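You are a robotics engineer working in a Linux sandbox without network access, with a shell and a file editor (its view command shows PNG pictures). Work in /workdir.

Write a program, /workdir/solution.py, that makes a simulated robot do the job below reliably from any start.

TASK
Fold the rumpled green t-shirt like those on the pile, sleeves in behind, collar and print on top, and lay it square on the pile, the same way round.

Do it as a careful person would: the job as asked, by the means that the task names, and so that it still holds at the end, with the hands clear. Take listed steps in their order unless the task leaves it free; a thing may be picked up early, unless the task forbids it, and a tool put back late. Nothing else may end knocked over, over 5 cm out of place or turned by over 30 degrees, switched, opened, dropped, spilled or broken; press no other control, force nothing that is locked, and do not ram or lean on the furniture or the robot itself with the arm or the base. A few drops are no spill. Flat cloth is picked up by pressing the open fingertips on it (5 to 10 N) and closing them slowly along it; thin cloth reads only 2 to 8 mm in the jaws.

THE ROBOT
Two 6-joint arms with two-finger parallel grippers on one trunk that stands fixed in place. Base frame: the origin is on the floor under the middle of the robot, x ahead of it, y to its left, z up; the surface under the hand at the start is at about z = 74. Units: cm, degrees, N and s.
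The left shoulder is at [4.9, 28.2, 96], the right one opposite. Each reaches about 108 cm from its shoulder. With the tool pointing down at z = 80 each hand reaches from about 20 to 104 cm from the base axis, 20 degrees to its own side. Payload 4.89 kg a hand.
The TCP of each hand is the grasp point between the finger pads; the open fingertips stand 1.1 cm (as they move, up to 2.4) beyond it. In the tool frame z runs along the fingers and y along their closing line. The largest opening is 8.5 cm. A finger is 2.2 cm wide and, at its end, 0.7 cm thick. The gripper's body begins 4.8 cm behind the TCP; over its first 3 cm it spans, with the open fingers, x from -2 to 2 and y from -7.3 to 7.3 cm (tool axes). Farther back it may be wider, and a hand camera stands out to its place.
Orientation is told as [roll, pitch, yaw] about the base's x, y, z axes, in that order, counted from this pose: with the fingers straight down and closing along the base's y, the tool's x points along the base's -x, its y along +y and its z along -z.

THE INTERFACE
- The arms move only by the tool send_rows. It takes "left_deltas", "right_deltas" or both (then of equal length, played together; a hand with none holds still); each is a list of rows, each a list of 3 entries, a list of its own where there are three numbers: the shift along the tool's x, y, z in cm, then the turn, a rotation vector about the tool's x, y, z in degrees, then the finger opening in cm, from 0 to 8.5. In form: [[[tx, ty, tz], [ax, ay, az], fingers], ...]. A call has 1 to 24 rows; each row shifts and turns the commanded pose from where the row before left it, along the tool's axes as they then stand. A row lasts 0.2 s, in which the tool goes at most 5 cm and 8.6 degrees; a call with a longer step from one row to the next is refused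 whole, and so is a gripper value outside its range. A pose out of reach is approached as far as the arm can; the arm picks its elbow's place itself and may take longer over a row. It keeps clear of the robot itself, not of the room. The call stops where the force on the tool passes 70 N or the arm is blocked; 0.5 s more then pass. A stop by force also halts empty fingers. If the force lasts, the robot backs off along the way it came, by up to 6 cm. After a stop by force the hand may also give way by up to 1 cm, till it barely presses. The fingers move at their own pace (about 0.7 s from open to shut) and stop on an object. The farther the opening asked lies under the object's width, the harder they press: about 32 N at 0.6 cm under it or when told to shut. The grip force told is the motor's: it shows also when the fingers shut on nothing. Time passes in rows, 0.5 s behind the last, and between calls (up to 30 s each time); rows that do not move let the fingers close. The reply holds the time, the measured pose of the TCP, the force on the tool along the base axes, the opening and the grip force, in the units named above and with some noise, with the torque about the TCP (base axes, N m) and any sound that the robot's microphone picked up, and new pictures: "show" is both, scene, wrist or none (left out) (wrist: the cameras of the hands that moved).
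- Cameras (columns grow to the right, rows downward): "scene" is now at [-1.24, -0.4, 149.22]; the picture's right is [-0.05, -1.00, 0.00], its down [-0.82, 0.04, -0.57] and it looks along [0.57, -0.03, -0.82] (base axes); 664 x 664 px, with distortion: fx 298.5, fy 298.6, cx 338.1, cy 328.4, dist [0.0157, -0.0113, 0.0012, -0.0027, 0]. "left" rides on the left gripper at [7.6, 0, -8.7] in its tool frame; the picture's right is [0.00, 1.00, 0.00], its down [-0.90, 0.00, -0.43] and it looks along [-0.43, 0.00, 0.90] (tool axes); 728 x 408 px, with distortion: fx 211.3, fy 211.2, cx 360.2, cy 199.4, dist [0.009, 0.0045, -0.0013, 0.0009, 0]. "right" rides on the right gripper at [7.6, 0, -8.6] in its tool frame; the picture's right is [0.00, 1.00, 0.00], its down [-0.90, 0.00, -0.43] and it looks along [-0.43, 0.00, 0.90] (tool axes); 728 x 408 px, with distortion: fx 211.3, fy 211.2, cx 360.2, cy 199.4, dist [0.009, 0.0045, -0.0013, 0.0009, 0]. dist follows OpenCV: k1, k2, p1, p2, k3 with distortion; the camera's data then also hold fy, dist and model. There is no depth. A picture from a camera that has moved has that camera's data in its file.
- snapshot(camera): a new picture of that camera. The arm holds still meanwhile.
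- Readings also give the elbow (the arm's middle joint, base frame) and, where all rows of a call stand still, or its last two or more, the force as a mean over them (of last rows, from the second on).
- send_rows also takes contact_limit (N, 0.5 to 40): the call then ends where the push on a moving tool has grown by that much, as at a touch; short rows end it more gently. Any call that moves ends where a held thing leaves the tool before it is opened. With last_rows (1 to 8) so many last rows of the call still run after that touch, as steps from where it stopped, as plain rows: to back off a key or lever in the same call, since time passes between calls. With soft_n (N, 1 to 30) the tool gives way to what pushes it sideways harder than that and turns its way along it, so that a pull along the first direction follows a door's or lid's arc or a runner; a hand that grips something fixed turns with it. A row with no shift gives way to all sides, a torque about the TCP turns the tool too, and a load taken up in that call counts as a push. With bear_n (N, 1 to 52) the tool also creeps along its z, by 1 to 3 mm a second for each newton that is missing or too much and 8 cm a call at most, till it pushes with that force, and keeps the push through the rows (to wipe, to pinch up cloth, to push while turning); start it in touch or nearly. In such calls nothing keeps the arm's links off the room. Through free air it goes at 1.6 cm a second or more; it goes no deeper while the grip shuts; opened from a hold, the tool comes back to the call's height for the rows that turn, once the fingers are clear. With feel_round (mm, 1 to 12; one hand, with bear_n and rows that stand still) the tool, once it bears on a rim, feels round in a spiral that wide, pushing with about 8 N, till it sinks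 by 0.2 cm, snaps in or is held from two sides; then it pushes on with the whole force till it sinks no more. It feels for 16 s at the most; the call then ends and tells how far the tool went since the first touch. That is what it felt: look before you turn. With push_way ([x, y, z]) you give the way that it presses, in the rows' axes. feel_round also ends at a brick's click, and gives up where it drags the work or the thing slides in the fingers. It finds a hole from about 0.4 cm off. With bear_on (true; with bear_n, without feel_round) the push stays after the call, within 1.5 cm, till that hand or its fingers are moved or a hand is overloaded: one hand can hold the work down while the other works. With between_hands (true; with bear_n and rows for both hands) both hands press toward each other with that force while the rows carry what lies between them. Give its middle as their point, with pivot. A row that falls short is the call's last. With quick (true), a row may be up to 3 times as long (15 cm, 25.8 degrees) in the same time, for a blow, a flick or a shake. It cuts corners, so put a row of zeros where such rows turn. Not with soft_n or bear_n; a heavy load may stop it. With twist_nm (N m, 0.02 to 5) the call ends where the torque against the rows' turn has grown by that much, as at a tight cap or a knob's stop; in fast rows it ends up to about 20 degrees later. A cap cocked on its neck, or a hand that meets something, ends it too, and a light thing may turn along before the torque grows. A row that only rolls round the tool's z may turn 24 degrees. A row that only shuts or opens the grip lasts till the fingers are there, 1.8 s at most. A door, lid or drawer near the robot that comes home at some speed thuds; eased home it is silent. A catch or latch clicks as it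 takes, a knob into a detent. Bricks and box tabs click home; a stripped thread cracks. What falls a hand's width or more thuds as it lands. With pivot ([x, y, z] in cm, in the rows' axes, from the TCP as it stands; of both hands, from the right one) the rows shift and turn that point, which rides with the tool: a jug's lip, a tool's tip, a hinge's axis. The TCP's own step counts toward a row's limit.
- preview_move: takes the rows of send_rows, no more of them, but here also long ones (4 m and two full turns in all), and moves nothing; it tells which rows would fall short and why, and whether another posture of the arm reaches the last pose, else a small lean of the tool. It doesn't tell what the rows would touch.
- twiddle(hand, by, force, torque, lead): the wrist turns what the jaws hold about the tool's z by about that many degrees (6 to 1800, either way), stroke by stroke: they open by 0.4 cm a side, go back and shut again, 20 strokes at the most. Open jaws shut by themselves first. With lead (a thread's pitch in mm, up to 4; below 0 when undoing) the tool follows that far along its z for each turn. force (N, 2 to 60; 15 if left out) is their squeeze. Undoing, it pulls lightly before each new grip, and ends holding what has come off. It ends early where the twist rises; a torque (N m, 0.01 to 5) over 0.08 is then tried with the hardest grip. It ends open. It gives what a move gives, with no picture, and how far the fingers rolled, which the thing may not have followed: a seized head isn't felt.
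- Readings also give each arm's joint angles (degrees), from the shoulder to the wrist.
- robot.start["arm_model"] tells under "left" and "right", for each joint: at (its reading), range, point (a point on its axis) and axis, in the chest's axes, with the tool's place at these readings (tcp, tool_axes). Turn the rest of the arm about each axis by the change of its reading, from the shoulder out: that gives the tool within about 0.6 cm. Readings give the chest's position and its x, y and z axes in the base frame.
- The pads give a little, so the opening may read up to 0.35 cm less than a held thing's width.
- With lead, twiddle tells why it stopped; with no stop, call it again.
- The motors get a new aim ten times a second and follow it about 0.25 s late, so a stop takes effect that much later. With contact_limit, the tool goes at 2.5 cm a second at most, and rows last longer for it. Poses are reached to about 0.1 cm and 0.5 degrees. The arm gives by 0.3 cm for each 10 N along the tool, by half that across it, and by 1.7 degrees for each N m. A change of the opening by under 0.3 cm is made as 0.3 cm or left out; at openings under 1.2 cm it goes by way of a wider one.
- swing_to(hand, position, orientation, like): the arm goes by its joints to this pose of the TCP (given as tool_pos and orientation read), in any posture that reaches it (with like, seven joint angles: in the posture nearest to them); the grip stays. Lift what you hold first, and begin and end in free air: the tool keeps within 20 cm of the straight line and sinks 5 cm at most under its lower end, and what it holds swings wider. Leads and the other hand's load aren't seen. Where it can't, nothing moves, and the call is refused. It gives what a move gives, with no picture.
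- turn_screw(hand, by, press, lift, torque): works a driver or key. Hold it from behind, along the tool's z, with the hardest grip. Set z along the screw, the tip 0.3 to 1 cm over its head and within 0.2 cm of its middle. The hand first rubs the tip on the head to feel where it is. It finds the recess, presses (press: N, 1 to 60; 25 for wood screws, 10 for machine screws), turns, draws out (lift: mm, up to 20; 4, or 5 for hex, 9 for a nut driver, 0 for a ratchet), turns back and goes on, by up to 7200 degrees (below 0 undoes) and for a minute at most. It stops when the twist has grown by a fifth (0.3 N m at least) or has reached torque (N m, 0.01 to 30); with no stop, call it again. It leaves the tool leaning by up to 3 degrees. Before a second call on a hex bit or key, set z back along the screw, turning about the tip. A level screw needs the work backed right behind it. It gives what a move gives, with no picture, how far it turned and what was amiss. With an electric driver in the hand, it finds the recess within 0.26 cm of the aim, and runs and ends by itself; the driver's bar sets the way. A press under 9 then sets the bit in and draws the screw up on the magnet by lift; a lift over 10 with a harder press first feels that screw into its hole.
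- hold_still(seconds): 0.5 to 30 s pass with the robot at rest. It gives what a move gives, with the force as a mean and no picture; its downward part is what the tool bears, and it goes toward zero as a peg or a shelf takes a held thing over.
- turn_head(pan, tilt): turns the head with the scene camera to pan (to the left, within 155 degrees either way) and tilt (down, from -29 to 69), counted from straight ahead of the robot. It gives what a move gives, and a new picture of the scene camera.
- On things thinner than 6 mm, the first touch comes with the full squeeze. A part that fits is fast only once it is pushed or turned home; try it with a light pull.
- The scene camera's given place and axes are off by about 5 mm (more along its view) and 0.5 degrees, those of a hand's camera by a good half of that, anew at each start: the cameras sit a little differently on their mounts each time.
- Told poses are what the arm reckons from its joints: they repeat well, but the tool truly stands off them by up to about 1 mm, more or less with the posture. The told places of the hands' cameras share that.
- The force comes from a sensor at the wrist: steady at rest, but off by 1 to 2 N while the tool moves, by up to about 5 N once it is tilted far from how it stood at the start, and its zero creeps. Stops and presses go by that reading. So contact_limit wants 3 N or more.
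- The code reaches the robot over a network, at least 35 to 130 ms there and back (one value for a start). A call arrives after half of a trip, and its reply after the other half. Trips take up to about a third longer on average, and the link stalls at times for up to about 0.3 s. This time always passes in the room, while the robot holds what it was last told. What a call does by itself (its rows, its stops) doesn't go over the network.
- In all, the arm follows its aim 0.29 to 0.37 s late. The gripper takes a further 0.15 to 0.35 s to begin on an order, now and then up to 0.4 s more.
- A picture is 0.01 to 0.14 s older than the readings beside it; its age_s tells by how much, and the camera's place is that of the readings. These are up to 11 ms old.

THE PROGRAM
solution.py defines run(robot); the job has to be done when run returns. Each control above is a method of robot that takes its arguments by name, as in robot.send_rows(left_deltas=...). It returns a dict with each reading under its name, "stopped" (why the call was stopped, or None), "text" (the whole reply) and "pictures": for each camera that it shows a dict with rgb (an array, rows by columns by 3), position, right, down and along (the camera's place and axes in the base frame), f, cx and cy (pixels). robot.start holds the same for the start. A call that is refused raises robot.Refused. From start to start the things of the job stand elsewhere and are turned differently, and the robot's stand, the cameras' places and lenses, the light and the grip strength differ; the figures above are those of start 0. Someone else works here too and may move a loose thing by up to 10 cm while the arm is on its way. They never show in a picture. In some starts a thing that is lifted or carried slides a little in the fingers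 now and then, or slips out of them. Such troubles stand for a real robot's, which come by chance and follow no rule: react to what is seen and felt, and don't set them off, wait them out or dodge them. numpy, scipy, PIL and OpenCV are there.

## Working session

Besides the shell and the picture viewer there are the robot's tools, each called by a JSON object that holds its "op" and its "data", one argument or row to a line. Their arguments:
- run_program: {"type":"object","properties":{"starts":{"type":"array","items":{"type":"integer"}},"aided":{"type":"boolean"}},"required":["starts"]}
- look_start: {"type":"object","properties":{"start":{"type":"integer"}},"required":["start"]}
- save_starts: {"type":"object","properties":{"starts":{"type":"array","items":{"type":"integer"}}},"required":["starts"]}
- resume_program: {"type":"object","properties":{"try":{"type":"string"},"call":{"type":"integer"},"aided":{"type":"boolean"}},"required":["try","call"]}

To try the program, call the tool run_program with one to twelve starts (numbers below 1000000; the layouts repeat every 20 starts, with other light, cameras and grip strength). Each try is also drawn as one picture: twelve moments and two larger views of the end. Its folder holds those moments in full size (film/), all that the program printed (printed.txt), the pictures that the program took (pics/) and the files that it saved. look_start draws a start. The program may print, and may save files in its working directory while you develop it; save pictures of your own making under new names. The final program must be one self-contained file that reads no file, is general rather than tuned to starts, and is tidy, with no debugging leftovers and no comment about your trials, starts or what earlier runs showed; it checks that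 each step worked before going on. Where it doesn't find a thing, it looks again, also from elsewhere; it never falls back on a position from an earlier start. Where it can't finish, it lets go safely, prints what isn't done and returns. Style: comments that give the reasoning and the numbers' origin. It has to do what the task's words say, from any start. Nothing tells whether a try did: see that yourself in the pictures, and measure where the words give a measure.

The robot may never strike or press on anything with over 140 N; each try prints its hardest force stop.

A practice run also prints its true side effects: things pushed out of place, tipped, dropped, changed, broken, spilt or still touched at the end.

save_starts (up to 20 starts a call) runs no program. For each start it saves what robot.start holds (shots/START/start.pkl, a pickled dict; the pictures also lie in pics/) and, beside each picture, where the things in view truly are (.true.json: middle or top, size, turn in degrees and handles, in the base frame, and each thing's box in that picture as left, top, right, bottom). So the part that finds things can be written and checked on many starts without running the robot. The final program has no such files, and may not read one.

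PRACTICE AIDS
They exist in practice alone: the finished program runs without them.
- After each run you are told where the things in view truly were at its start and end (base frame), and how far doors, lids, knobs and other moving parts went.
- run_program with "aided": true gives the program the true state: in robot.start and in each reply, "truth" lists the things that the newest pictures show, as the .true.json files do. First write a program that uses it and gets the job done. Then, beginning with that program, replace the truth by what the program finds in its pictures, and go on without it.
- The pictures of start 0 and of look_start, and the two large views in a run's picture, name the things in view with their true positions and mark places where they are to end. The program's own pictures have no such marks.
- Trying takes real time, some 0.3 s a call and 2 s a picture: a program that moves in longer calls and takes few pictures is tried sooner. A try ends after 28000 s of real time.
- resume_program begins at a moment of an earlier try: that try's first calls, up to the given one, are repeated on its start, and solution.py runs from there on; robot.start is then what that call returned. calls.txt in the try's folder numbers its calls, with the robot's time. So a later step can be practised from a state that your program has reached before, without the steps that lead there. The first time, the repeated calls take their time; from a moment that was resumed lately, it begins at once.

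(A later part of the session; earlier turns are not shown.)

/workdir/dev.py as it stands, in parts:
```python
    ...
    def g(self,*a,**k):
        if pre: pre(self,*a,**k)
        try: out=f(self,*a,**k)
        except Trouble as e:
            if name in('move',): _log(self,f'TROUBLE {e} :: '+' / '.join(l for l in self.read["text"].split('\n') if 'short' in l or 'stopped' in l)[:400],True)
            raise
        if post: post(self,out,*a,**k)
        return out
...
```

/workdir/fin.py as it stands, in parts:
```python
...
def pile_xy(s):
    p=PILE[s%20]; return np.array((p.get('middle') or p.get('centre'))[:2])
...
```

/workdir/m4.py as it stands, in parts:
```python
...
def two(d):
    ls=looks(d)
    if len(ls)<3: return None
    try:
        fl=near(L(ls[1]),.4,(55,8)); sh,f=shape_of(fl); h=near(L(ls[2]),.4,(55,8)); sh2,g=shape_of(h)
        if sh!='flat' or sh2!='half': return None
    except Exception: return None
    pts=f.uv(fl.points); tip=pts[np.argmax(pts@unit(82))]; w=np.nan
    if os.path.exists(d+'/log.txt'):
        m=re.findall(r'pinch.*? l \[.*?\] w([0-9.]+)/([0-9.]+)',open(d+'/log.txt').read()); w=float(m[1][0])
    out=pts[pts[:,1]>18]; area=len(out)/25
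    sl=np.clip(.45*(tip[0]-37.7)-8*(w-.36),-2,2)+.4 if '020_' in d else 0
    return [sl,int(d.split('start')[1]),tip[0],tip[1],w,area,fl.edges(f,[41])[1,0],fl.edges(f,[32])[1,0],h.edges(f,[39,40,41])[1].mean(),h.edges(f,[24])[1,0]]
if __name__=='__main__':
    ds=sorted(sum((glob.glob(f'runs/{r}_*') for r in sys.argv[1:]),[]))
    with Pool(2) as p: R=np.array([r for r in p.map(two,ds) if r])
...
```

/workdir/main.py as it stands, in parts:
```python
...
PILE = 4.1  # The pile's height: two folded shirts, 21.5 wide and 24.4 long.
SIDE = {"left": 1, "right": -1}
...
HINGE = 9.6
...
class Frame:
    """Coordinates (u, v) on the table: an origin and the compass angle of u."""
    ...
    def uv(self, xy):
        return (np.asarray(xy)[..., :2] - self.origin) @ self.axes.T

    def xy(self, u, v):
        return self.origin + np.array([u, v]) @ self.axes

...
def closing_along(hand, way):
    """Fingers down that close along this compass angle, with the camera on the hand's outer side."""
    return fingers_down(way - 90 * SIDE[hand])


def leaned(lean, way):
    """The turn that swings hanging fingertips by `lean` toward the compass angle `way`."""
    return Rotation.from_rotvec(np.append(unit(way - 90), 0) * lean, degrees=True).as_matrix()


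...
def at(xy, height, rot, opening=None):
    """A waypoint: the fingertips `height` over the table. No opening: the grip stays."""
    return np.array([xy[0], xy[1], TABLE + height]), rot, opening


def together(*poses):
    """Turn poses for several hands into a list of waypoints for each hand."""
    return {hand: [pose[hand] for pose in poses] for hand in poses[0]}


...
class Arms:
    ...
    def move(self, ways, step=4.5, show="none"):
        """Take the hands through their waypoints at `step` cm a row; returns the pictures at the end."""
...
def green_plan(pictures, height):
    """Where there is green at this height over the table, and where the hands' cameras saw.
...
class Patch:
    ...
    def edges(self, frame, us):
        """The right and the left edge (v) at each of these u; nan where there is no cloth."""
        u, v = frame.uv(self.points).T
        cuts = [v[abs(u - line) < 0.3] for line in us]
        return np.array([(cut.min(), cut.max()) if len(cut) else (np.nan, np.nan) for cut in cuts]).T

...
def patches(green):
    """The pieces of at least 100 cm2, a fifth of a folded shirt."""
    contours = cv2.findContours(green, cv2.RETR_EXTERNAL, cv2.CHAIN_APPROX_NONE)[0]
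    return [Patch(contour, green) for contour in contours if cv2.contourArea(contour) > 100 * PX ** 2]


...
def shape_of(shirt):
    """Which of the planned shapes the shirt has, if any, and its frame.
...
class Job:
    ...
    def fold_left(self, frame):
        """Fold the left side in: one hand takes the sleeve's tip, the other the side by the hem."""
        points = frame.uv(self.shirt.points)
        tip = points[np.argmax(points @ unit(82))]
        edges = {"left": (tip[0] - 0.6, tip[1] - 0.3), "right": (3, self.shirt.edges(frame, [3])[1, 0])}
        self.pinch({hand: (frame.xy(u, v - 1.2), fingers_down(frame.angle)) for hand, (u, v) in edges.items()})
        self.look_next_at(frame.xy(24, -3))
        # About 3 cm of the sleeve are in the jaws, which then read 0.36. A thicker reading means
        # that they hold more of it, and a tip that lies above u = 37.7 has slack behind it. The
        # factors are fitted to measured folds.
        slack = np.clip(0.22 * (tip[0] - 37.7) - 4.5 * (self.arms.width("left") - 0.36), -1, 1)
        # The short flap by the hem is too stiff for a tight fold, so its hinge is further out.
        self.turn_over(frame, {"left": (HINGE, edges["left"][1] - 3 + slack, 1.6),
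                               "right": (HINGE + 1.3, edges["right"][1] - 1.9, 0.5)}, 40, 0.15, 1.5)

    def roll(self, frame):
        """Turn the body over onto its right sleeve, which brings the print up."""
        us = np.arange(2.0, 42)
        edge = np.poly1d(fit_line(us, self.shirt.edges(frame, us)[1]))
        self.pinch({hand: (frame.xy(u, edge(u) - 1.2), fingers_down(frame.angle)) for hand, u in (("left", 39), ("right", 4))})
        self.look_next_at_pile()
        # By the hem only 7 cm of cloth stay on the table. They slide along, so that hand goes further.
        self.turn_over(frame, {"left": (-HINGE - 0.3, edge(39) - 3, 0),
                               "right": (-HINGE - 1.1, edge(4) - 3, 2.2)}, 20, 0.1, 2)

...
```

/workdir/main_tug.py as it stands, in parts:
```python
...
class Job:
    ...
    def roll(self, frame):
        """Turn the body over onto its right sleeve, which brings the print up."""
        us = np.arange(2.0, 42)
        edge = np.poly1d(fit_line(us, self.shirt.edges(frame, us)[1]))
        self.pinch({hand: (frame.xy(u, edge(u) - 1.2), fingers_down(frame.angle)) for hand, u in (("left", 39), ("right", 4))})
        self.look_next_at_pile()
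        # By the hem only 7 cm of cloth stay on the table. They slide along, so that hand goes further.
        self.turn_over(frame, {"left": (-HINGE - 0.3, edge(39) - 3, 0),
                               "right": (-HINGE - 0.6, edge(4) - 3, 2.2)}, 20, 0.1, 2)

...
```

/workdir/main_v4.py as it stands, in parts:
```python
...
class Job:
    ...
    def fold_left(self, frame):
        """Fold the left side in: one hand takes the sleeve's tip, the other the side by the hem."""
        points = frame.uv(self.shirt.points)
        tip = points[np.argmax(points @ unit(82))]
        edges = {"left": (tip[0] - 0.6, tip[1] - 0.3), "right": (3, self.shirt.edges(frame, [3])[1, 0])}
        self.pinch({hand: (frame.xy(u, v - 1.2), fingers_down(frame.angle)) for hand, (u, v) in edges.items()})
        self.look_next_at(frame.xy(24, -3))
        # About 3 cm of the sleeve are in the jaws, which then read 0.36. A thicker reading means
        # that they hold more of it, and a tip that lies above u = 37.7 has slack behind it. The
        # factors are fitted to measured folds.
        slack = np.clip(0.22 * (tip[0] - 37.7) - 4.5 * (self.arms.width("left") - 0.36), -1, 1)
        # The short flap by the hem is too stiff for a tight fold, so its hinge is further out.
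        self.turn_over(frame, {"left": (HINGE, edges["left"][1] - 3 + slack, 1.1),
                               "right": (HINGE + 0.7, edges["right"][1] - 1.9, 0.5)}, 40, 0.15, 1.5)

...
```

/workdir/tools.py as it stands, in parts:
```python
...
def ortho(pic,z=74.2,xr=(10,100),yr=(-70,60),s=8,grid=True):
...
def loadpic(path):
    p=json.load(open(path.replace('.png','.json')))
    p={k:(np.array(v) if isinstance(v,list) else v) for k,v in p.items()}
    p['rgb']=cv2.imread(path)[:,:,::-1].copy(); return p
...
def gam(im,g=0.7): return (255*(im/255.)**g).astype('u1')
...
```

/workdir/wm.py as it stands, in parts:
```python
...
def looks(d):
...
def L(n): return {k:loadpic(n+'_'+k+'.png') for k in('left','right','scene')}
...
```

View /workdir/v/a.png

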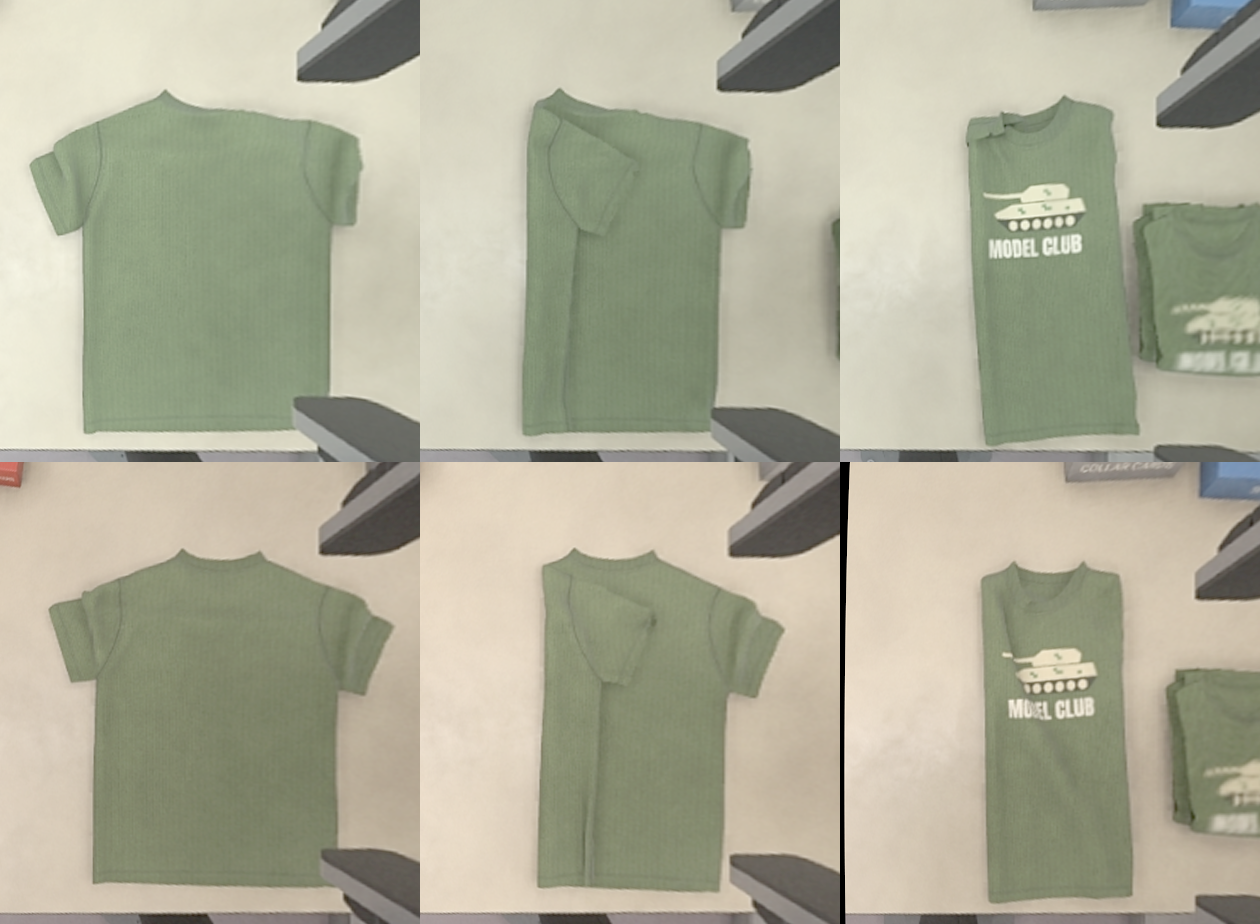

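```bash
cd /workdir && ls runs/018_start81 runs/023_start127 | head -30; cat > x.py <<'E'
import sys,glob,re,os
from wm import *
from fin import pile_xy
exec(open('main.py').read())
from multiprocessing import Pool
def near(P,z,xy): return min(patches(green_plan(P,z)[0]),key=lambda p:math.dist(p.middle,xy))
def one(d):
    s=int(d.split('start')[1]); ls=looks(d); out=f'{d[5:8]} {s:3d} n{len(ls)}'
    try:
        for k,xy,up in((1,(55,8),25),(2,(55,8),25),(3,(55,-14),42)):
            p=near(L(ls[k]),.4,xy); sh,f=shape_of(p)
            if not sh: out+=' |none'; continue
            u,v=f.uv(p.outline).T
            out+=f' |{sh} '+' '.join(f'{u[(abs(v-x)<2.5)].max():.1f}' for x in(6,-6))+f' m{u[abs(v)<1].max():.1f}'
        if os.path.exists(d+'/log.txt'):
            t=re.findall(r'T top (\S+) own (\[\[.*?\]\]) neck (\[.*?\])',open(d+'/log.txt').read())
            if t:
                o=np.array(eval(t[-1][1])); c=pile_xy(s); out+=f' top {t[-1][0]} hem {o[0,1]-c[1]:.1f} {o[1,1]-c[1]:.1f} u {o[0,0]-c[0]:.1f} {o[1,0]-c[0]:.1f} z {o[0,2]} {o[1,2]}'
    except Exception as e: out+=repr(e)
    return out
ds=sorted(sum((glob.glob(f'runs/{r}_*') for r in sys.argv[1:]),[]))
with Pool(2) as p: print('\n'.join(p.map(one,ds)))
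E
python x.py 016 018 020 022 023
```

```text
runs/018_start81:
calls.txt
film
film.png
pics
printed.txt
solution.py

runs/023_start127:
calls.txt
film
film.png
log.txt
pics
printed.txt
solution.py
016  60 n5 |flat 47.8 47.6 m46.7 |half 47.8 48.1 m46.9 |strip 48.5 47.7 m47.1
016  62 n5 |flat 48.0 47.8 m46.8 |half 48.7 48.3 m47.2 |strip 47.9 47.6 m46.4
016  63 n5 |flat 48.1 47.7 m46.8 |half 48.3 48.3 m47.0 |strip 48.6 48.3 m47.4
016  65 n5 |flat 47.0 47.0 m46.2 |half 47.9 47.7 m46.8 |strip 48.4 48.2 m47.2
016  66 n5 |flat 47.3 47.1 m46.1 |half 47.2 47.2 m46.2 |strip 48.5 48.5 m47.3
016  67 n5 |flat 48.1 47.8 m46.9 |half 48.5 48.4 m47.4 |strip 48.8 48.2 m47.5
016  70 n5 |flat 47.3 47.2 m46.2 |half 47.4 47.6 m46.4 |strip 47.7 47.2 m46.6
016  73 n5 |flat 47.4 47.4 m46.2 |half 48.4 48.0 m46.7 |strip 47.8 47.3 m46.4
016  74 n5 |flat 47.5 47.2 m46.3 |half 48.3 47.9 m46.6 |strip 48.7 47.5 m46.9
016  76 n5 |flat 47.2 47.2 m46.3 |half 47.7 47.5 m46.5 |strip 48.7 48.4 m47.5
016  77 n5 |flat 47.3 47.0 m46.2 |half 47.5 47.1 m46.2 |strip 47.9 47.8 m46.8
016  79 n5 |flat 48.2 48.3 m47.2 |half 48.4 48.4 m47.2 |strip 48.2 47.4 m47.2
018  81 n5 |flat 48.0 47.8 m46.8 |half 48.2 48.0 m46.9 |strip 47.8 47.9 m46.8
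018  84 n5 |flat 47.7 47.9 m46.6 |half 48.0 47.9 m46.8 |strip 48.4 48.0 m47.2
018  85 n5 |flat 47.4 47.1 m46.2 |half 47.6 47.7 m46.4 |strip 48.2 47.8 m46.8
018  88 n5 |flat 47.8 47.8 m46.9 |half 48.1 48.1 m47.0 |strip 48.5 48.6 m47.4
018  89 n5 |flat 48.0 48.2 m47.0 |half 48.4 48.5 m47.2 |strip 48.9 48.1 m47.3
018  90 n5 |flat 47.5 47.4 m46.5 |half 48.0 47.8 m46.6 |strip 48.7 47.9 m46.9
018  91 n5 |flat 48.1 47.9 m47.0 |half 48.9 48.3 m47.2 |strip 49.2 48.9 m47.8
018  92 n5 |flat 47.8 47.6 m46.4 |half 48.3 48.0 m46.9 |strip 47.5 47.9 m46.6
018  94 n5 |flat 47.0 46.7 m46.0 |half 47.4 47.5 m46.3 |strip 47.8 47.3 m46.4
018  95 n5 |flat 47.3 47.5 m46.8 |half 47.6 47.8 m46.9 |strip 49.2 48.5 m47.8
018  98 n5 |flat 47.0 46.6 m45.4 |half 47.5 47.3 m46.4 |strip 48.1 47.5 m46.8
018  99 n5 |flat 47.6 47.4 m46.6 |half 47.7 47.7 m46.6 |strip 48.0 48.0 m47.0
020 100 n5 |flat 47.5 47.2 m46.2 |half 48.1 48.0 m46.8 |strip 47.6 47.4 m46.4 top 83.4 hem 2.4 -8.1 u 10.8 10.9 z 78.9 79.4
020 101 n5 |flat 47.8 47.9 m46.6 |half 47.8 47.6 m46.6 |strip 48.6 47.9 m47.2 top 81.7 hem 7.6 -4.0 u 12.5 10.7 z 78.2 78.7
020 102 n5 |flat 48.0 48.0 m46.8 |half 48.1 48.0 m46.9 |strip 48.5 47.7 m46.9 top 81.6 hem 3.9 -5.6 u 10.7 11.3 z 79.4 79.0
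020 103 n5 |flat 47.8 47.7 m46.6 |half 48.1 48.2 m47.0 |strip 48.8 48.6 m47.4 top 82.0 hem 6.6 -5.5 u 11.1 10.9 z 78.9 79.1
020 104 n5 |flat 48.4 48.2 m47.2 |half 48.5 48.5 m47.4 |strip 48.5 48.1 m47.4 top 82.2 hem 4.2 -4.4 u 11.8 10.8 z 78.9 79.2
020 105 n5 |flat 47.1 47.3 m46.0 |half 47.4 47.6 m46.4 |strip 48.0 47.6 m46.6 top 82.1 hem 2.1 -5.3 u 10.0 9.8 z 79.4 79.6
020 106 n5 |flat 47.8 47.4 m46.4 |half 47.4 47.4 m46.5 |strip 48.0 47.9 m46.8 top 81.7 hem 3.5 -4.9 u 10.8 10.5 z 79.7 79.3
020 107 n5 |flat 47.6 47.4 m46.3 |half 47.8 47.8 m46.8 |strip 47.6 47.3 m46.5 top 83.0 hem 4.8 -6.6 u 10.5 10.3 z 78.9 79.5
020 108 n5 |flat 47.8 47.9 m47.0 |half 48.4 48.2 m47.1 |strip 48.4 48.6 m47.2 top 82.1 hem 5.7 -1.7 u 10.0 9.7 z 79.7 79.8
020 109 n5 |flat 48.0 47.8 m46.8 |half 48.1 48.0 m47.0 |strip 48.2 47.7 m46.9 top 82.2 hem 2.9 -5.3 u 11.6 11.6 z 78.8 79.2
020 110 n5 |flat 47.6 47.1 m46.3 |half 47.8 47.6 m46.6 |strip 47.6 47.0 m46.4 top 82.0 hem 4.1 -5.7 u 10.3 11.5 z 79.3 78.8
020 111 n5 |flat 47.8 48.0 m47.0 |half 48.5 48.5 m47.4 |strip 48.4 48.6 m47.2 top 81.7 hem 4.0 -3.1 u 11.5 9.2 z 79.2 79.5
022 112 n5 |flat 47.5 47.7 m46.6 |half 48.2 48.2 m47.1 |strip 48.2 47.2 m46.8 top 81.5 hem 4.4 -4.8 u 11.2 11.0 z 79.5 79.4
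022 113 n5 |flat 47.3 47.3 m46.4 |half 48.3 47.9 m46.9 |strip 48.0 47.6 m46.6 top 82.0 hem 3.6 -6.0 u 10.3 8.9 z 78.8 80.0
022 114 n5 |flat 47.6 47.3 m46.3 |half 48.1 48.1 m47.1 |strip 48.2 47.3 m46.6 top 81.6 hem 4.0 -4.0 u 9.3 9.7 z 79.6 79.2
022 115 n5 |flat 47.9 47.8 m46.8 |half 48.4 48.3 m47.2 |strip 48.0 47.9 m46.7 top 81.9 hem 3.6 -5.6 u 11.2 11.0 z 79.0 79.4
022 116 n5 |flat 47.3 47.7 m46.4 |half 47.7 47.7 m46.6 |strip 48.2 47.5 m47.0 top 82.0 hem 2.6 -5.1 u 11.3 10.6 z 79.0 79.2
022 117 n5 |flat 48.4 48.1 m47.4 |half 48.8 48.4 m47.6 |strip 48.8 48.4 m47.5 top 81.9 hem 4.1 -4.7 u 11.3 11.6 z 79.2 79.0
022 118 n5 |flat 47.8 47.8 m46.8 |half 48.5 48.2 m47.3 |strip 48.2 47.9 m47.1 top 83.3 hem 4.0 -5.4 u 11.7 10.4 z 78.8 79.2
022 119 n5 |flat 48.4 48.6 m47.4 |half 48.6 48.5 m47.5 |strip 48.5 47.9 m47.4 top 81.7 hem 3.5 -3.2 u 10.8 12.0 z 78.9 79.2
022 120 n5 |flat 47.3 46.9 m46.0 |half 47.7 47.7 m46.4 |strip 48.1 47.9 m46.7 top 81.9 hem 3.2 -4.6 u 11.7 10.8 z 78.9 79.1
022 123 n5 |flat 48.3 47.7 m47.0 |half 48.5 48.4 m47.3 |strip 48.5 48.1 m47.1 top 81.8 hem 1.8 -3.9 u 11.2 10.3 z 79.2 79.2
022 126 n5 |flat 48.4 48.0 m47.0 |half 48.7 48.7 m47.6 |strip 47.7 48.2 m46.4 top 81.8 hem 4.7 -4.5 u 10.7 9.9 z 78.7 79.2
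022 131 n13 |flat 47.2 47.2 m46.6 |half 48.1 47.7 m46.9 |strip 48.1 48.1 m46.9 top 77.9 hem 37.9 41.9 u 17.1 25.3 z 74.2 77.3
023 121 n5 |flat 47.5 47.1 m46.4 |half 47.7 47.7 m46.6 |strip 48.7 48.0 m47.2 top 81.8 hem 5.8 -4.5 u 11.2 10.7 z 78.6 79.2
023 122 n5 |flat 47.1 47.2 m46.4 |half 47.8 47.8 m46.8 |strip 47.7 47.0 m46.4 top 82.3 hem 5.1 -5.5 u 11.6 11.0 z 79.1 79.1
023 124 n5 |flat 48.3 48.3 m47.2 |half 48.6 48.7 m47.2 |strip 48.7 48.1 m47.4 top 81.7 hem 5.5 -7.3 u 11.3 11.7 z 79.6 79.3
023 125 n5 |flat 47.3 47.2 m46.1 |half 47.6 47.7 m46.6 |strip 48.1 47.6 m46.5 top 81.9 hem 5.0 -4.4 u 10.8 11.2 z 79.6 79.1
023 127 n5 |flat 47.8 45.5 m45.8 |half 48.7 45.5 m46.1 |strip 46.6 47.3 m45.9 top 82.7 hem 3.3 -12.6 u 10.5 8.9 z 79.0 74.7
023 128 n5 |flat 48.1 48.1 m47.0 |half 48.6 48.7 m47.7 |strip 49.2 48.8 m47.8 top 82.0 hem 4.5 -4.6 u 10.9 9.5 z 79.5 79.9
023 129 n5 |flat 47.5 47.5 m46.6 |half 47.5 47.7 m46.5 |strip 47.9 47.4 m46.4 top 83.5 hem 4.9 -6.5 u 10.6 11.8 z 79.0 80.6
023 130 n5 |flat 47.8 47.7 m46.6 |half 48.2 48.1 m47.0 |strip 48.6 48.2 m47.0 top 82.5 hem 3.0 -7.6 u 11.1 11.0 z 79.1 79.3
023 132 n5 |flat 48.2 48.2 m47.2 |half 48.5 48.2 m47.1 |strip 48.7 48.6 m47.5 top 82.1 hem 4.4 -4.6 u 11.2 10.4 z 79.5 79.2
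023 135 n5 |flat 48.0 47.9 m46.8 |half 48.2 48.2 m47.0 |strip 48.7 47.7 m47.3 top 82.1 hem 4.3 -6.2 u 11.3 11.1 z 78.9 79.2
023 137 n5 |flat 47.8 48.0 m46.8 |half 48.2 48.3 m47.0 |strip 48.9 48.1 m47.3 top 82.4 hem 5.5 -4.6 u 10.9 11.4 z 79.4 79.1
023 151 n5 |flat 48.1 47.8 m46.8 |half 48.3 48.1 m47.1 |strip 48.9 48.3 m47.4 top 82.4 hem 2.5 -8.8 u 11.1 11.1 z 79.2 79.9
```

```bash
cd /workdir && python x.py 020 022 023 | awk '{print $2, $(NF-9)}' > t2.out; python - <<'E'
import re
top=dict(l.split() for l in open('/workdir/t2.out'))
rows=[]
for l in open('/workdir/m.txt'):
    m=re.match(r'\s*(\d+) tip (\S+) (\S+) w(.*?) h +(\S+) +(\S+) +(\S+) \|strip W (\S+) (\S+) L *(\S+) R *(\S+) \|pk u (\S+) (\S+) v (\S+) (\S+) W (\S+)/(\S+) out L(\S+) R(\S+) col +(\S+) fill (\S+)',l)
    if m: g=m.groups(); rows.append((float(g[10]),g[0],'h2',g[6],'L',g[9],'W',g[15],g[16],'out',g[17],g[18],'col',g[19],g[20],'top',top.get(g[0],'')))
for r in sorted(rows): print(*r)
E
```

```text
7.5 119 h2 7.6 L 9.9 W 20.2 21.1 out 0.7 0.2 col -1.2 0.91 top 81.7
7.7 109 h2 7.8 L 9.5 W 20.0 20.4 out 0.2 0.2 col 0.4 0.93 top 82.2
7.9 129 h2 7.9 L 9.1 W 20.4 21.2 out 0.7 0.2 col -0.6 0.91 top 83.5
8.0 60 h2 7.8 L 10.8 W 20.0 21.8 out 1.0 0.8 col -2.3 0.88 top 
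8.4 106 h2 7.7 L 10.6 W 21.0 22.1 out 0.5 0.6 col -1.2 0.92 top 81.7
8.4 79 h2 8.9 L 10.8 W 20.6 21.9 out 0.3 0.9 col 0.1 0.90 top 
8.5 107 h2 8.2 L 10.3 W 20.6 21.7 out 0.2 0.5 col -2.2 0.91 top 83.0
8.5 108 h2 8.2 L 10.3 W 21.6 22.2 out 0.5 0.2 col -1.7 0.91 top 82.1
8.6 125 h2 8.5 L 10.2 W 21.0 21.9 out 0.5 0.4 col -1.7 0.91 top 81.9
8.7 110 h2 8.4 L 9.7 W 20.6 22.5 out 0.5 1.4 col -0.5 0.88 top 82.0
8.7 77 h2 8.5 L 9.3 W 19.8 21.4 out 0.5 0.8 col -1.0 0.91 top 
8.8 118 h2 8.6 L 10.4 W 20.0 20.5 out 0.1 0.3 col -0.7 0.93 top 83.3
8.9 74 h2 9.7 L 10.9 W 21.6 23.0 out 0.7 0.7 col 0.1 0.88 top 
8.9 91 h2 8.2 L 9.2 W 19.8 21.1 out 0.3 0.8 col -0.2 0.91 top 
9.0 102 h2 8.0 L 8.7 W 20.0 21.0 out 0.7 0.3 col -0.6 0.91 top 81.6
9.0 65 h2 8.8 L 9.8 W 21.0 21.7 out 0.5 0.2 col 0.5 0.92 top 
9.1 85 h2 9.0 L 10.1 W 20.2 22.1 out 0.6 1.2 col 0.1 0.91 top 
9.3 104 h2 8.8 L 9.7 W 20.0 21.9 out 0.3 1.4 col -0.2 0.89 top 82.2
9.3 128 h2 8.5 L 10.9 W 22.4 23.1 out 0.7 0.2 col -1.0 0.89 top 82.0
9.4 105 h2 8.7 L 9.6 W 20.0 21.3 out 0.5 0.6 col -0.1 0.91 top 82.1
9.5 114 h2 8.9 L 10.3 W 21.2 22.2 out 0.9 0.2 col 0.2 0.91 top 81.6
9.5 70 h2 8.7 L 9.9 W 20.6 22.0 out 0.8 0.5 col 0.2 0.90 top 
9.5 84 h2 9.2 L 9.3 W 20.4 21.6 out 0.2 0.7 col 0.4 0.91 top 
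9.6 111 h2 9.1 L 9.6 W 20.8 21.6 out 0.2 0.6 col -0.0 0.91 top 81.7
9.6 117 h2 8.5 L 8.6 W 20.0 20.9 out 0.2 0.7 col -0.1 0.92 top 81.9
9.6 124 h2 9.2 L 9.8 W 21.0 22.3 out 0.5 0.8 col 0.3 0.92 top 81.7
9.6 126 h2 9.1 L 9.2 W 21.0 22.4 out 0.8 0.6 col 0.0 0.89 top 81.8
9.7 130 h2 9.0 L 10.0 W 21.0 22.6 out 0.6 0.9 col -1.0 0.89 top 82.5
9.7 132 h2 9.4 L 9.6 W 21.6 23.3 out 0.7 0.9 col 0.7 0.89 top 82.1
9.7 63 h2 9.4 L 9.2 W 21.0 23.0 out 0.9 1.1 col 1.1 0.88 top 
9.7 98 h2 8.6 L 9.1 W 20.0 21.3 out 0.2 0.9 col 0.6 0.92 top 
9.8 103 h2 9.4 L 10.6 W 21.6 24.3 out 1.6 1.0 col -2.0 0.87 top 82.0
9.8 76 h2 8.5 L 9.4 W 19.6 20.9 out 0.5 0.4 col -0.2 0.92 top 
9.8 81 h2 9.3 L 9.4 W 20.2 21.0 out 0.5 0.3 col 0.5 0.92 top 
9.8 95 h2 9.4 L 10.2 W 21.4 22.0 out 0.3 0.3 col 0.1 0.91 top 
9.8 99 h2 9.0 L 9.4 W 19.8 21.3 out 0.3 1.2 col 0.3 0.92 top 
9.9 89 h2 9.0 L 9.0 W 20.8 21.4 out 0.5 0.2 col -0.2 0.92 top 
9.9 90 h2 8.9 L 8.6 W 19.8 21.3 out 0.6 0.8 col -0.1 0.89 top 
10.0 62 h2 9.9 L 10.0 W 20.6 22.3 out 0.4 1.3 col -0.0 0.89 top 
10.1 101 h2 9.5 L 9.3 W 21.2 22.3 out 0.8 0.3 col 1.1 0.90 top 81.7
10.1 121 h2 9.7 L 9.7 W 21.6 23.6 out 0.5 1.3 col -0.5 0.88 top 81.8
10.1 122 h2 9.3 L 9.5 W 21.6 23.9 out 0.2 2.0 col 0.7 0.87 top 82.3
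10.1 92 h2 9.5 L 8.8 W 20.4 21.1 out 0.3 0.3 col -0.0 0.93 top 
10.2 112 h2 9.7 L 9.8 W 21.8 23.1 out 0.2 1.1 col -0.6 0.89 top 81.5
10.2 116 h2 9.5 L 9.2 W 20.4 21.5 out 0.3 0.8 col 0.3 0.91 top 82.0
10.2 123 h2 9.8 L 8.4 W 21.0 22.3 out 0.2 1.2 col 1.2 0.90 top 81.8
10.3 151 h2 8.8 L 8.4 W 21.0 22.1 out 0.2 0.9 col 1.4 0.91 top 82.4
10.4 120 h2 9.5 L 9.0 W 20.2 22.1 out 0.5 1.3 col 0.1 0.88 top 81.9
10.4 127 h2 9.5 L 10.1 W 21.6 23.8 out 0.4 1.6 col -0.4 0.87 top 82.7
10.4 137 h2 9.7 L 9.5 W 21.2 23.2 out 0.9 1.1 col 0.2 0.88 top 82.4
10.4 67 h2 10.1 L 8.8 W 20.6 22.3 out 0.3 1.3 col 1.8 0.89 top 
10.4 94 h2 9.7 L 8.8 W 20.4 22.7 out 0.7 1.6 col 1.5 0.88 top 
10.5 113 h2 8.4 L 9.5 W 20.8 22.7 out 0.9 1.0 col 0.3 0.88 top 82.0
10.5 115 h2 10.0 L 9.3 W 21.4 23.7 out 0.5 1.7 col 0.6 0.88 top 81.9
10.6 66 h2 9.1 L 9.6 W 20.8 21.7 out 0.5 0.4 col 0.7 0.93 top 
10.8 135 h2 10.3 L 9.5 W 21.8 22.7 out 0.2 0.7 col 1.3 0.91 top 82.1
10.9 100 h2 10.2 L 9.5 W 21.4 22.3 out 0.3 0.7 col 0.2 0.90 top 83.4
11.0 88 h2 10.6 L 9.4 W 22.6 23.6 out 0.5 0.5 col 1.7 0.90 top 
11.5 73 h2 10.8 L 9.9 W 22.0 23.1 out 0.3 0.9 col 1.5 0.91 top 
```

```bash
cd /workdir && python - <<'E'
s=open('main.py').read()
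def rep(a,b):
    global s
    assert s.count(a)==1,a
    s=s.replace(a,b)
rep('''edges["left"][1] - 3 + slack, 1.6),''','''edges["left"][1] - 3 + slack, 1.1),''')
rep('''"right": (HINGE + 1.3, edges''','''"right": (HINGE + 0.5, edges''')
rep('''"right": (-HINGE - 1.1, edge(4)''','''"right": (-HINGE - 0.6, edge(4)''')
open('main.py','w').write(s)
E
cat > pat.py <<'E'

def run(robot):
    job=Job(robot); a=job.arms; c=np.array(C); g=Frame(c,1.)
    def look(tag):
        P=a.move({h:[at((min(max(x,42),64),y),41,closing_along(h,0),8.5)] for h,(x,y) in zip(SIDE,(c+(0,34),c+(0,4)))},step=4.9,show='both')
        t=min(patches(green_plan({'right':P['right']},PILE+1.6)[0]),key=lambda p:math.dist(p.middle,c)); R,Lf=t.edges(g,np.arange(-10.,10.1,2))
        print(tag,'R',R.round(1).tolist(),'L',Lf.round(1).tolist(),[ (t['top_z']) for t in a.read.get('truth') or [] if t['name']=='green t-shirt'])
    look('before')
    for hands,lean,to,h,op in STEPS:
        def pose(v,z): return {k:at(g.xy(5.5,SIDE[k]*(v+1.1)),z,leaned(lean,-SIDE[k]*90)@closing_along(k,0),op) for k in hands}
        a.move(together(pose(15,PILE+12),pose(15,PILE+h)))
        a.move(together(pose(to,PILE+h)),step=1,show='scene')
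        a.move(together(pose(15,PILE+h),pose(15,PILE+12)),step=2)
        look(str((hands,lean,to,h,op)))
E
(cat main.py; echo "C=(48.4,-42.8); STEPS=[(['right'],15,10.6,0.5,5.),(['left','right'],15,9.6,0.8,5.)]"; cat pat.py) > solution.py; tail -5 runs/023_start122/calls.txt | cut -c1-150; tail -5 runs/022_start115/calls.txt | cut -c1-150
```

```text
39 116.1 s send_rows
40 117.4 s send_rows
41 119.6 s send_rows
42 125.5 s send_rows
43 128.4 s send_rows
39 116.1 s send_rows
40 117.5 s send_rows
41 120.0 s send_rows
42 126.1 s send_rows
43 129.1 s send_rows
```

{"op": "resume_program", "data": {
  "try": "023_start122",
  "call": 41,
  "aided": true
}}

```text
start 122: the program crashed; ended at 123 s after 2 calls; force stops 0; side effects: none; picture: runs/024_start122/film.png
truly, at the start (base frame, cm): green t-shirt middle [55.3, -0.3, 74.9], its own corners (two of the hem, then the upper outer ends) [[45.6, -7.6, 74.2], [34.2, 11.1, 74.3], [70.7, 22.8, 74.2], [50.9, -20.8, 74.1]], the middle of its top edge [74.5, -6.0, 74.2], 68% lying open; folded green t-shirt middle [48.4, -42.8, 77.1], turned -89.0 degrees; folded green t-shirt middle [49.2, -42.3, 75.0], turned -91.0 degrees; box of size stickers middle [91.4, 36.5, 75.7], turned -97.0 degrees; box of swing tags middle [91.4, 49.5, 76.2], turned -86.0 degrees; box of collar cards middle [91.4, -25.5, 76.5], turned -87.0 degrees
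truly, at the end (base frame, cm): green t-shirt middle [48.1, -43.3, 79.4], its own corners (two of the hem, then the upper outer ends) [[60.0, -37.7, 79.1], [59.4, -48.3, 79.1], [55.4, -44.5, 78.8], [54.3, -40.3, 78.7]], the middle of its top edge [60.3, -43.6, 78.7], 29% lying open; folded green t-shirt middle [48.4, -42.8, 77.1], turned -89.0 degrees; folded green t-shirt middle [49.2, -42.3, 75.0], turned -91.0 degrees
before R [-10.0, -10.3, -10.7, -11.3, -11.8, -12.4, -13.0, -13.5, -13.9, -13.9, -11.6] L [9.6, 9.1, 9.1, 9.3, 9.4, 9.6, 9.8, 9.7, 9.7, 9.7, 9.4] [82.3]
Traceback (most recent call last):
  File "solution.py", line 795, in run
    a.move(together(pose(15,PILE+12),pose(15,PILE+h)))
    ~~~~~~^^^^^^^^^^^^^^^^^^^^^^^^^^^^^^^^^^^^^^^^^^^^
  File "solution.py", line 200, in move
    if not self.send({hand: r[part[0]:part[-1] + 1] for hand, r in rows.items()},
           ~~~~~~~~~^^^^^^^^^^^^^^^^^^^^^^^^^^^^^^^^^^^^^^^^^^^^^^^^^^^^^^^^^^^^^
  File "solution.py", line 168, in send
    raise Trouble(stopped)
<run_path>.Trouble: stopped in row 6 (right hand): the arm was blocked (forearm on something outside); the commanded pose is now the measured one
```

```bash
cd /workdir && (cat main.py; echo "C=(48.4,-42.8); STEPS=[(['right'],-5,10.9,0.5,5.),(['left','right'],-5,9.8,0.8,5.)]"; cat pat.py) > solution.py
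```

```text
(no output)
```

{"op": "resume_program", "data": {
  "try": "023_start122",
  "call": 41,
  "aided": true
}}

```text
start 122: the program crashed; ended at 124 s after 2 calls; force stops 0; side effects: none; picture: runs/025_start122/film.png
truly, at the start (base frame, cm): green t-shirt middle [55.3, -0.3, 74.9], its own corners (two of the hem, then the upper outer ends) [[45.6, -7.6, 74.2], [34.2, 11.1, 74.3], [70.7, 22.8, 74.2], [50.9, -20.8, 74.1]], the middle of its top edge [74.5, -6.0, 74.2], 68% lying open; folded green t-shirt middle [48.4, -42.8, 77.1], turned -89.0 degrees; folded green t-shirt middle [49.2, -42.3, 75.0], turned -91.0 degrees; box of size stickers middle [91.4, 36.5, 75.7], turned -97.0 degrees; box of swing tags middle [91.4, 49.5, 76.2], turned -86.0 degrees; box of collar cards middle [91.4, -25.5, 76.5], turned -87.0 degrees
truly, at the end (base frame, cm): green t-shirt middle [48.1, -43.3, 79.4], its own corners (two of the hem, then the upper outer ends) [[60.0, -37.7, 79.1], [59.4, -48.3, 79.1], [55.4, -44.5, 78.8], [54.3, -40.3, 78.7]], the middle of its top edge [60.3, -43.6, 78.7], 29% lying open; folded green t-shirt middle [48.4, -42.8, 77.1], turned -89.0 degrees; folded green t-shirt middle [49.2, -42.3, 75.0], turned -91.0 degrees; box of shirt bags middle [91.4, -48.5, 76.0], turned -92.0 degrees
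before R [-10.0, -10.3, -10.7, -11.3, -11.8, -12.4, -12.8, -13.5, -13.9, -13.9, -11.6] L [9.6, 9.1, 9.1, 9.3, 9.4, 9.6, 9.8, 9.7, 9.7, 9.7, 9.4] [82.3]
Traceback (most recent call last):
  File "solution.py", line 795, in run
    a.move(together(pose(15,PILE+12),pose(15,PILE+h)))
    ~~~~~~^^^^^^^^^^^^^^^^^^^^^^^^^^^^^^^^^^^^^^^^^^^^
  File "solution.py", line 200, in move
    if not self.send({hand: r[part[0]:part[-1] + 1] for hand, r in rows.items()},
           ~~~~~~~~~^^^^^^^^^^^^^^^^^^^^^^^^^^^^^^^^^^^^^^^^^^^^^^^^^^^^^^^^^^^^^
  File "solution.py", line 168, in send
    raise Trouble(stopped)
<run_path>.Trouble: stopped in row 8 (right hand): the arm was blocked; the commanded pose is now the measured one
```

View /workdir/runs/025_start122/film.png

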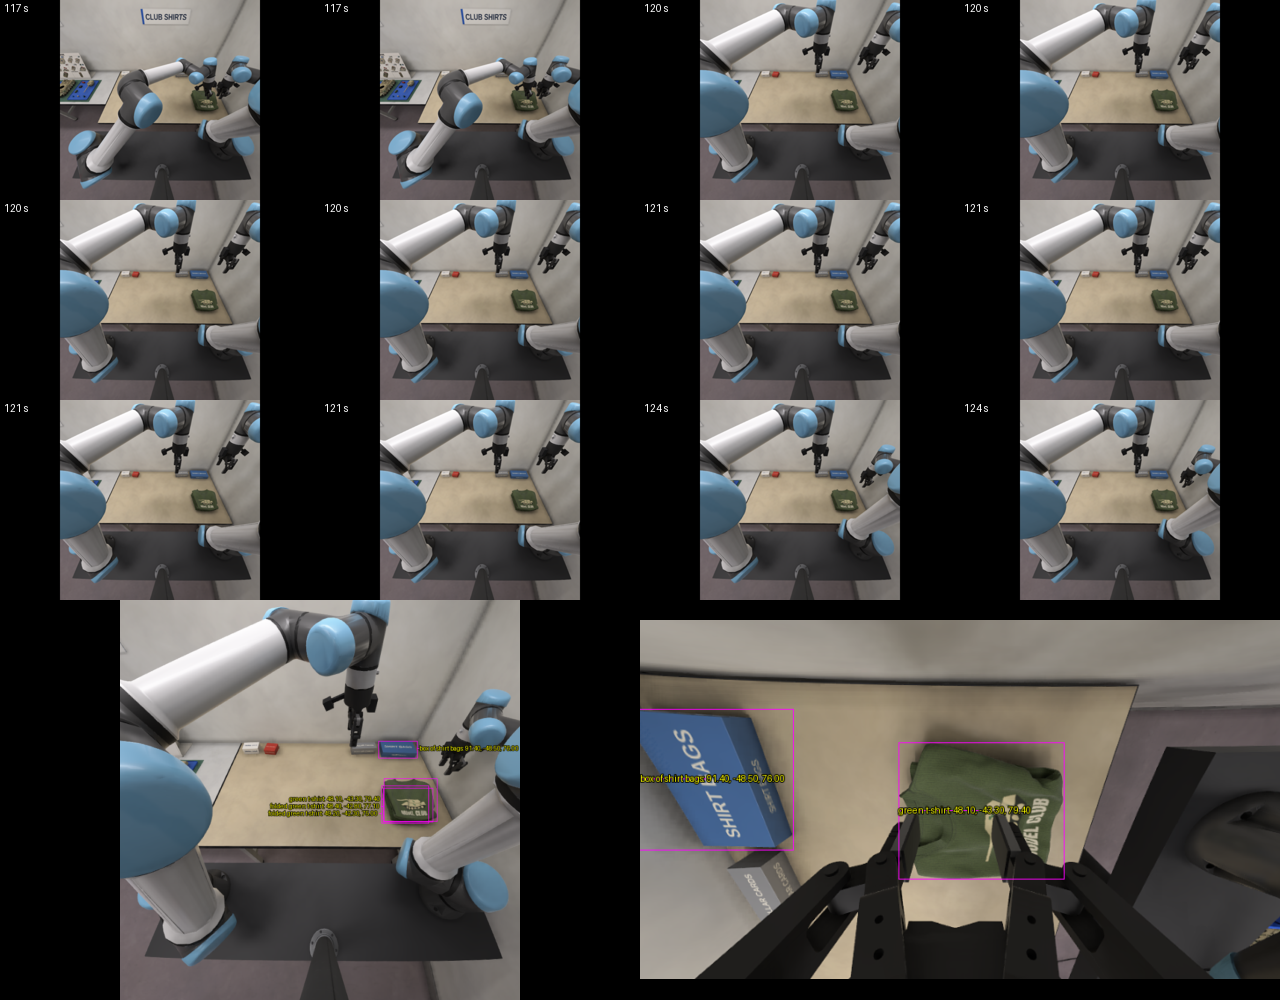

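```bash
cd /workdir && sed -i "s/@closing_along(k,0),op)/@closing_along('left',0),op)/; s/pose(15,/pose(14.6,/g; s/leaned(lean,-SIDE\[k\]\*90)/leaned(lean if k=='right' else 15,-SIDE[k]*90)/" pat.py && sed -i "s/        a.move(together(pose(14.6,PILE+12),pose(14.6,PILE+h)))/        a.move({'right':[at(g.xy(5,-3),30,closing_along('left',0))]}); a.move(together(pose(14.6,PILE+12),pose(14.6,PILE+h)))/; s/        look(str((hands/        a.move({'right':[at(g.xy(5,-3),30,closing_along('left',0))]}); look(str((hands/" pat.py && (cat main.py; echo "C=(48.4,-42.8); STEPS=[(['right'],-15,10.9,0.5,5.),(['left','right'],-15,9.8,0.8,5.)]"; cat pat.py) > solution.py
```

```text
(no output)
```

{"op": "resume_program", "data": {
  "try": "023_start122",
  "call": 41,
  "aided": true
}}

```text
start 122: the program crashed; ended at 136 s after 7 calls; force stops 0; side effects: none; picture: runs/026_start122/film.png
truly, at the start (base frame, cm): green t-shirt middle [55.3, -0.3, 74.9], its own corners (two of the hem, then the upper outer ends) [[45.6, -7.6, 74.2], [34.2, 11.1, 74.3], [70.7, 22.8, 74.2], [50.9, -20.8, 74.1]], the middle of its top edge [74.5, -6.0, 74.2], 68% lying open; folded green t-shirt middle [48.4, -42.8, 77.1], turned -89.0 degrees; folded green t-shirt middle [49.2, -42.3, 75.0], turned -91.0 degrees; box of size stickers middle [91.4, 36.5, 75.7], turned -97.0 degrees; box of swing tags middle [91.4, 49.5, 76.2], turned -86.0 degrees; box of collar cards middle [91.4, -25.5, 76.5], turned -87.0 degrees
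truly, at the end (base frame, cm): green t-shirt middle [48.1, -43.3, 79.4], its own corners (two of the hem, then the upper outer ends) [[60.0, -37.6, 79.1], [59.4, -48.3, 79.1], [55.4, -44.5, 78.8], [54.3, -40.3, 78.7]], the middle of its top edge [60.3, -43.6, 78.7], 29% lying open; folded green t-shirt middle [48.4, -42.8, 77.1], turned -89.0 degrees; folded green t-shirt middle [49.2, -42.3, 75.0], turned -91.0 degrees
before R [-10.0, -10.3, -10.7, -11.3, -11.8, -12.4, -12.8, -13.5, -13.9, -13.9, -11.6] L [9.6, 9.1, 9.1, 9.3, 9.4, 9.6, 9.8, 9.7, 9.7, 9.7, 9.4] [82.3]
Traceback (most recent call last):
  File "solution.py", line 798, in run
    a.move({'right':[at(g.xy(5,-3),30,closing_along('left',0))]}); look(str((hands,lean,to,h,op)))
                                                                   ~~~~^^^^^^^^^^^^^^^^^^^^^^^^^^^
  File "solution.py", line 789, in look
    P=a.move({h:[at((min(max(x,42),64),y),41,closing_along(h,0),8.5)] for h,(x,y) in zip(SIDE,(c+(0,34),c+(0,4)))},step=4.9,show='both')
  File "solution.py", line 205, in move
    raise Trouble("a hand fell short of its aim")
<run_path>.Trouble: a hand fell short of its aim
```

```bash
cd /workdir && ls runs/026_start122/pics runs/026_start122/film; cat runs/026_start122/calls.txt | tail -8; python - <<'E'
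from wm import *
import glob
fs=sorted(glob.glob('runs/026_start122/pics/*_scene.png'))
ims=[gam(ortho(loadpic(f),z=80,xr=(28,70),yr=(-66,-24),s=8,grid=False),.55) for f in fs]
cv2.imwrite('v/a.png',np.hstack(ims))
E
```

```text
runs/026_start122/film:
00_117s.png
01_120s.png
02_120s.png
03_121s.png
04_121s.png
05_128s.png
06_128s.png
07_129s.png
08_129s.png
09_136s.png
10_136s.png
11_136s.png

runs/026_start122/pics:
059_left.json
059_left.png
059_right.json
059_right.png
059_scene.json
059_scene.png
060_left.json
060_left.png
060_right.json
060_right.png
060_scene.json
060_scene.png
064_scene.json
064_scene.png
067_left.json
067_left.png
067_right.json
067_right.png
067_scene.json
067_scene.png
41 119.6 s send_rows
42 120.5 s send_rows
43 125.8 s send_rows
44 127.8 s send_rows
45 129.2 s send_rows
46 131.5 s send_rows
47 133.1 s send_rows
48 136.4 s send_rows
```

View /workdir/v/a.png

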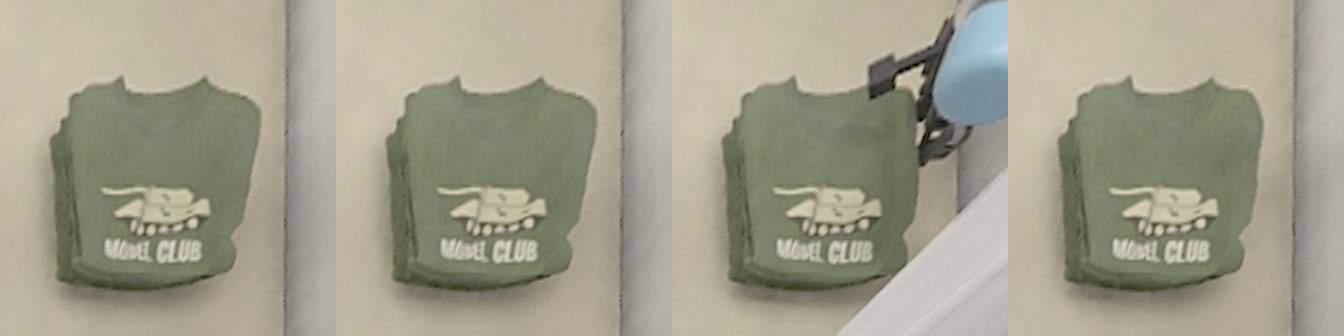

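```bash
cd /workdir && cat > pat.py <<'E'

def run(robot):
    job=Job(robot); a=job.arms; c=np.array(C); g=Frame(c,1.)
    def look(tag):
        P=a.move({h:[at((min(max(x,42),64),y),41,closing_along(h,0),8.5)] for h,(x,y) in zip(SIDE,(c+(0,34),c+(0,4)))},step=4.9,show='both')
        t=min(patches(green_plan({'right':P['right']},PILE+1.6)[0]),key=lambda p:math.dist(p.middle,c)); R,Lf=t.edges(g,np.arange(-10.,10.1,2))
        print(tag,'R',R.round(1).tolist(),'L',Lf.round(1).tolist(),[ (t['top_z'],t['neck']) for t in a.read.get('truth') or [] if t['name']=='green t-shirt'])
    look('before')
    for hands,lean,to,h,op in STEPS:
        def pose(v,z): return {k:at(g.xy(5.5,SIDE[k]*(v+1.0)),z,leaned(lean if k=='right' else 0,SIDE[k]*90)@closing_along(k,0),op) for k in hands}
        a.move(together(pose(4 if len(hands)<2 else 10,PILE+16),pose(14.5,PILE+7),pose(14.5,PILE+h)))
        a.move(together(pose(to,PILE+h)),step=1,show='scene')
        a.move(together(pose(14,PILE+h),pose(14,PILE+7),pose(4 if len(hands)<2 else 10,PILE+16)),step=3)
        look(str((hands,lean,to,h,op)))
E
(cat main.py; echo "C=(48.4,-42.8); STEPS=[(['right'],32,11.2,0.5,5.),(['right'],32,10.0,0.5,5.),(['right'],32,9.0,1.2,5.)]"; cat pat.py) > solution.py
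```

```text
(no output)
```

{"op": "resume_program", "data": {
  "try": "023_start122",
  "call": 41,
  "aided": true
}}

```text
start 122: the program ran to its end; ended at 147 s after 13 calls; force stops 0; side effects: none; picture: runs/027_start122/film.png
truly, at the start (base frame, cm): green t-shirt middle [55.3, -0.3, 74.9], its own corners (two of the hem, then the upper outer ends) [[45.6, -7.6, 74.2], [34.2, 11.1, 74.3], [70.7, 22.8, 74.2], [50.9, -20.8, 74.1]], the middle of its top edge [74.5, -6.0, 74.2], 68% lying open; folded green t-shirt middle [48.4, -42.8, 77.1], turned -89.0 degrees; folded green t-shirt middle [49.2, -42.3, 75.0], turned -91.0 degrees; box of size stickers middle [91.4, 36.5, 75.7], turned -97.0 degrees; box of swing tags middle [91.4, 49.5, 76.2], turned -86.0 degrees; box of collar cards middle [91.4, -25.5, 76.5], turned -87.0 degrees
truly, at the end (base frame, cm): green t-shirt middle [48.1, -43.2, 79.4], its own corners (two of the hem, then the upper outer ends) [[60.0, -37.6, 79.1], [59.4, -47.9, 79.2], [55.4, -44.2, 79.1], [54.3, -40.2, 78.7]], the middle of its top edge [60.3, -43.4, 78.5], 28% lying open; folded green t-shirt middle [48.4, -42.8, 77.1], turned -89.0 degrees; folded green t-shirt middle [49.2, -42.3, 75.0], turned -91.0 degrees
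before R [-10.0, -10.3, -10.7, -11.1, -11.8, -12.4, -12.8, -13.5, -13.9, -13.9, -11.6] L [9.8, 9.3, 9.3, 9.3, 9.6, 9.6, 9.8, 9.7, 9.9, 9.7, 9.4] [(82.3, [60.3, -43.6, 78.7])]
(['right'], 32, 11.2, 0.5, 5.0) R [-9.8, -10.1, -10.5, -10.9, -11.6, -12.0, -12.2, -12.7, -12.9, -12.3, -10.8] L [9.8, 9.3, 9.3, 9.5, 9.6, 9.8, 10.0, 9.9, 9.9, 9.9, 9.4] [(82.3, [60.3, -43.6, 78.7])]
(['right'], 32, 10.0, 0.5, 5.0) R [-9.8, -10.1, -10.5, -10.9, -11.4, -11.8, -12.0, -12.1, -12.5, -11.9, -10.8] L [10.0, 9.5, 9.5, 9.5, 9.6, 9.8, 10.0, 9.9, 9.9, 9.9, 9.4] [(82.2, [60.3, -43.5, 78.6])]
(['right'], 32, 9.0, 1.2, 5.0) R [-10.0, -10.1, -10.5, -10.9, -11.4, -11.6, -11.6, -12.1, -12.5, -11.9, -10.6] L [9.8, 9.3, 9.3, 9.5, 9.6, 9.8, 9.8, 9.9, 9.9, 9.9, 9.4] [(82.2, [60.3, -43.4, 78.5])]
```

```bash
cd /workdir && cat > pv.py <<'E'
from wm import *
import sys
from fin import pile_xy
rows=[]
for d in sys.argv[1:]:
    d=glob.glob(f'runs/{d}*')[0]; c=pile_xy(int(d.split('start')[1])); ls=looks(d)[-4:]; sc=8
    ims=[]
    for n in ls:
        im=gam(ortho(loadpic(n+'_right.png'),z=79.7,xr=(c[0]-18,c[0]+18),yr=(c[1]-18,c[1]+18),s=sc,grid=False),.55)[:35*sc,:35*sc]
        for q in np.array([[12.2,10.75],[12.2,-10.75],[-12.2,-10.75],[-12.2,10.75]])@np.array([[1,.0175],[-.0175,1]]): cv2.circle(im,(int((18-q[1])*sc),int((18-q[0])*sc)),2,(0,0,255),-1)
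        ims.append(im)
    rows.append(np.hstack(ims+[ims[0]*0]*(4-len(ims))))
cv2.imwrite('v/a.png',np.vstack(rows))
E
python pv.py 027
```

```text
(no output)
```

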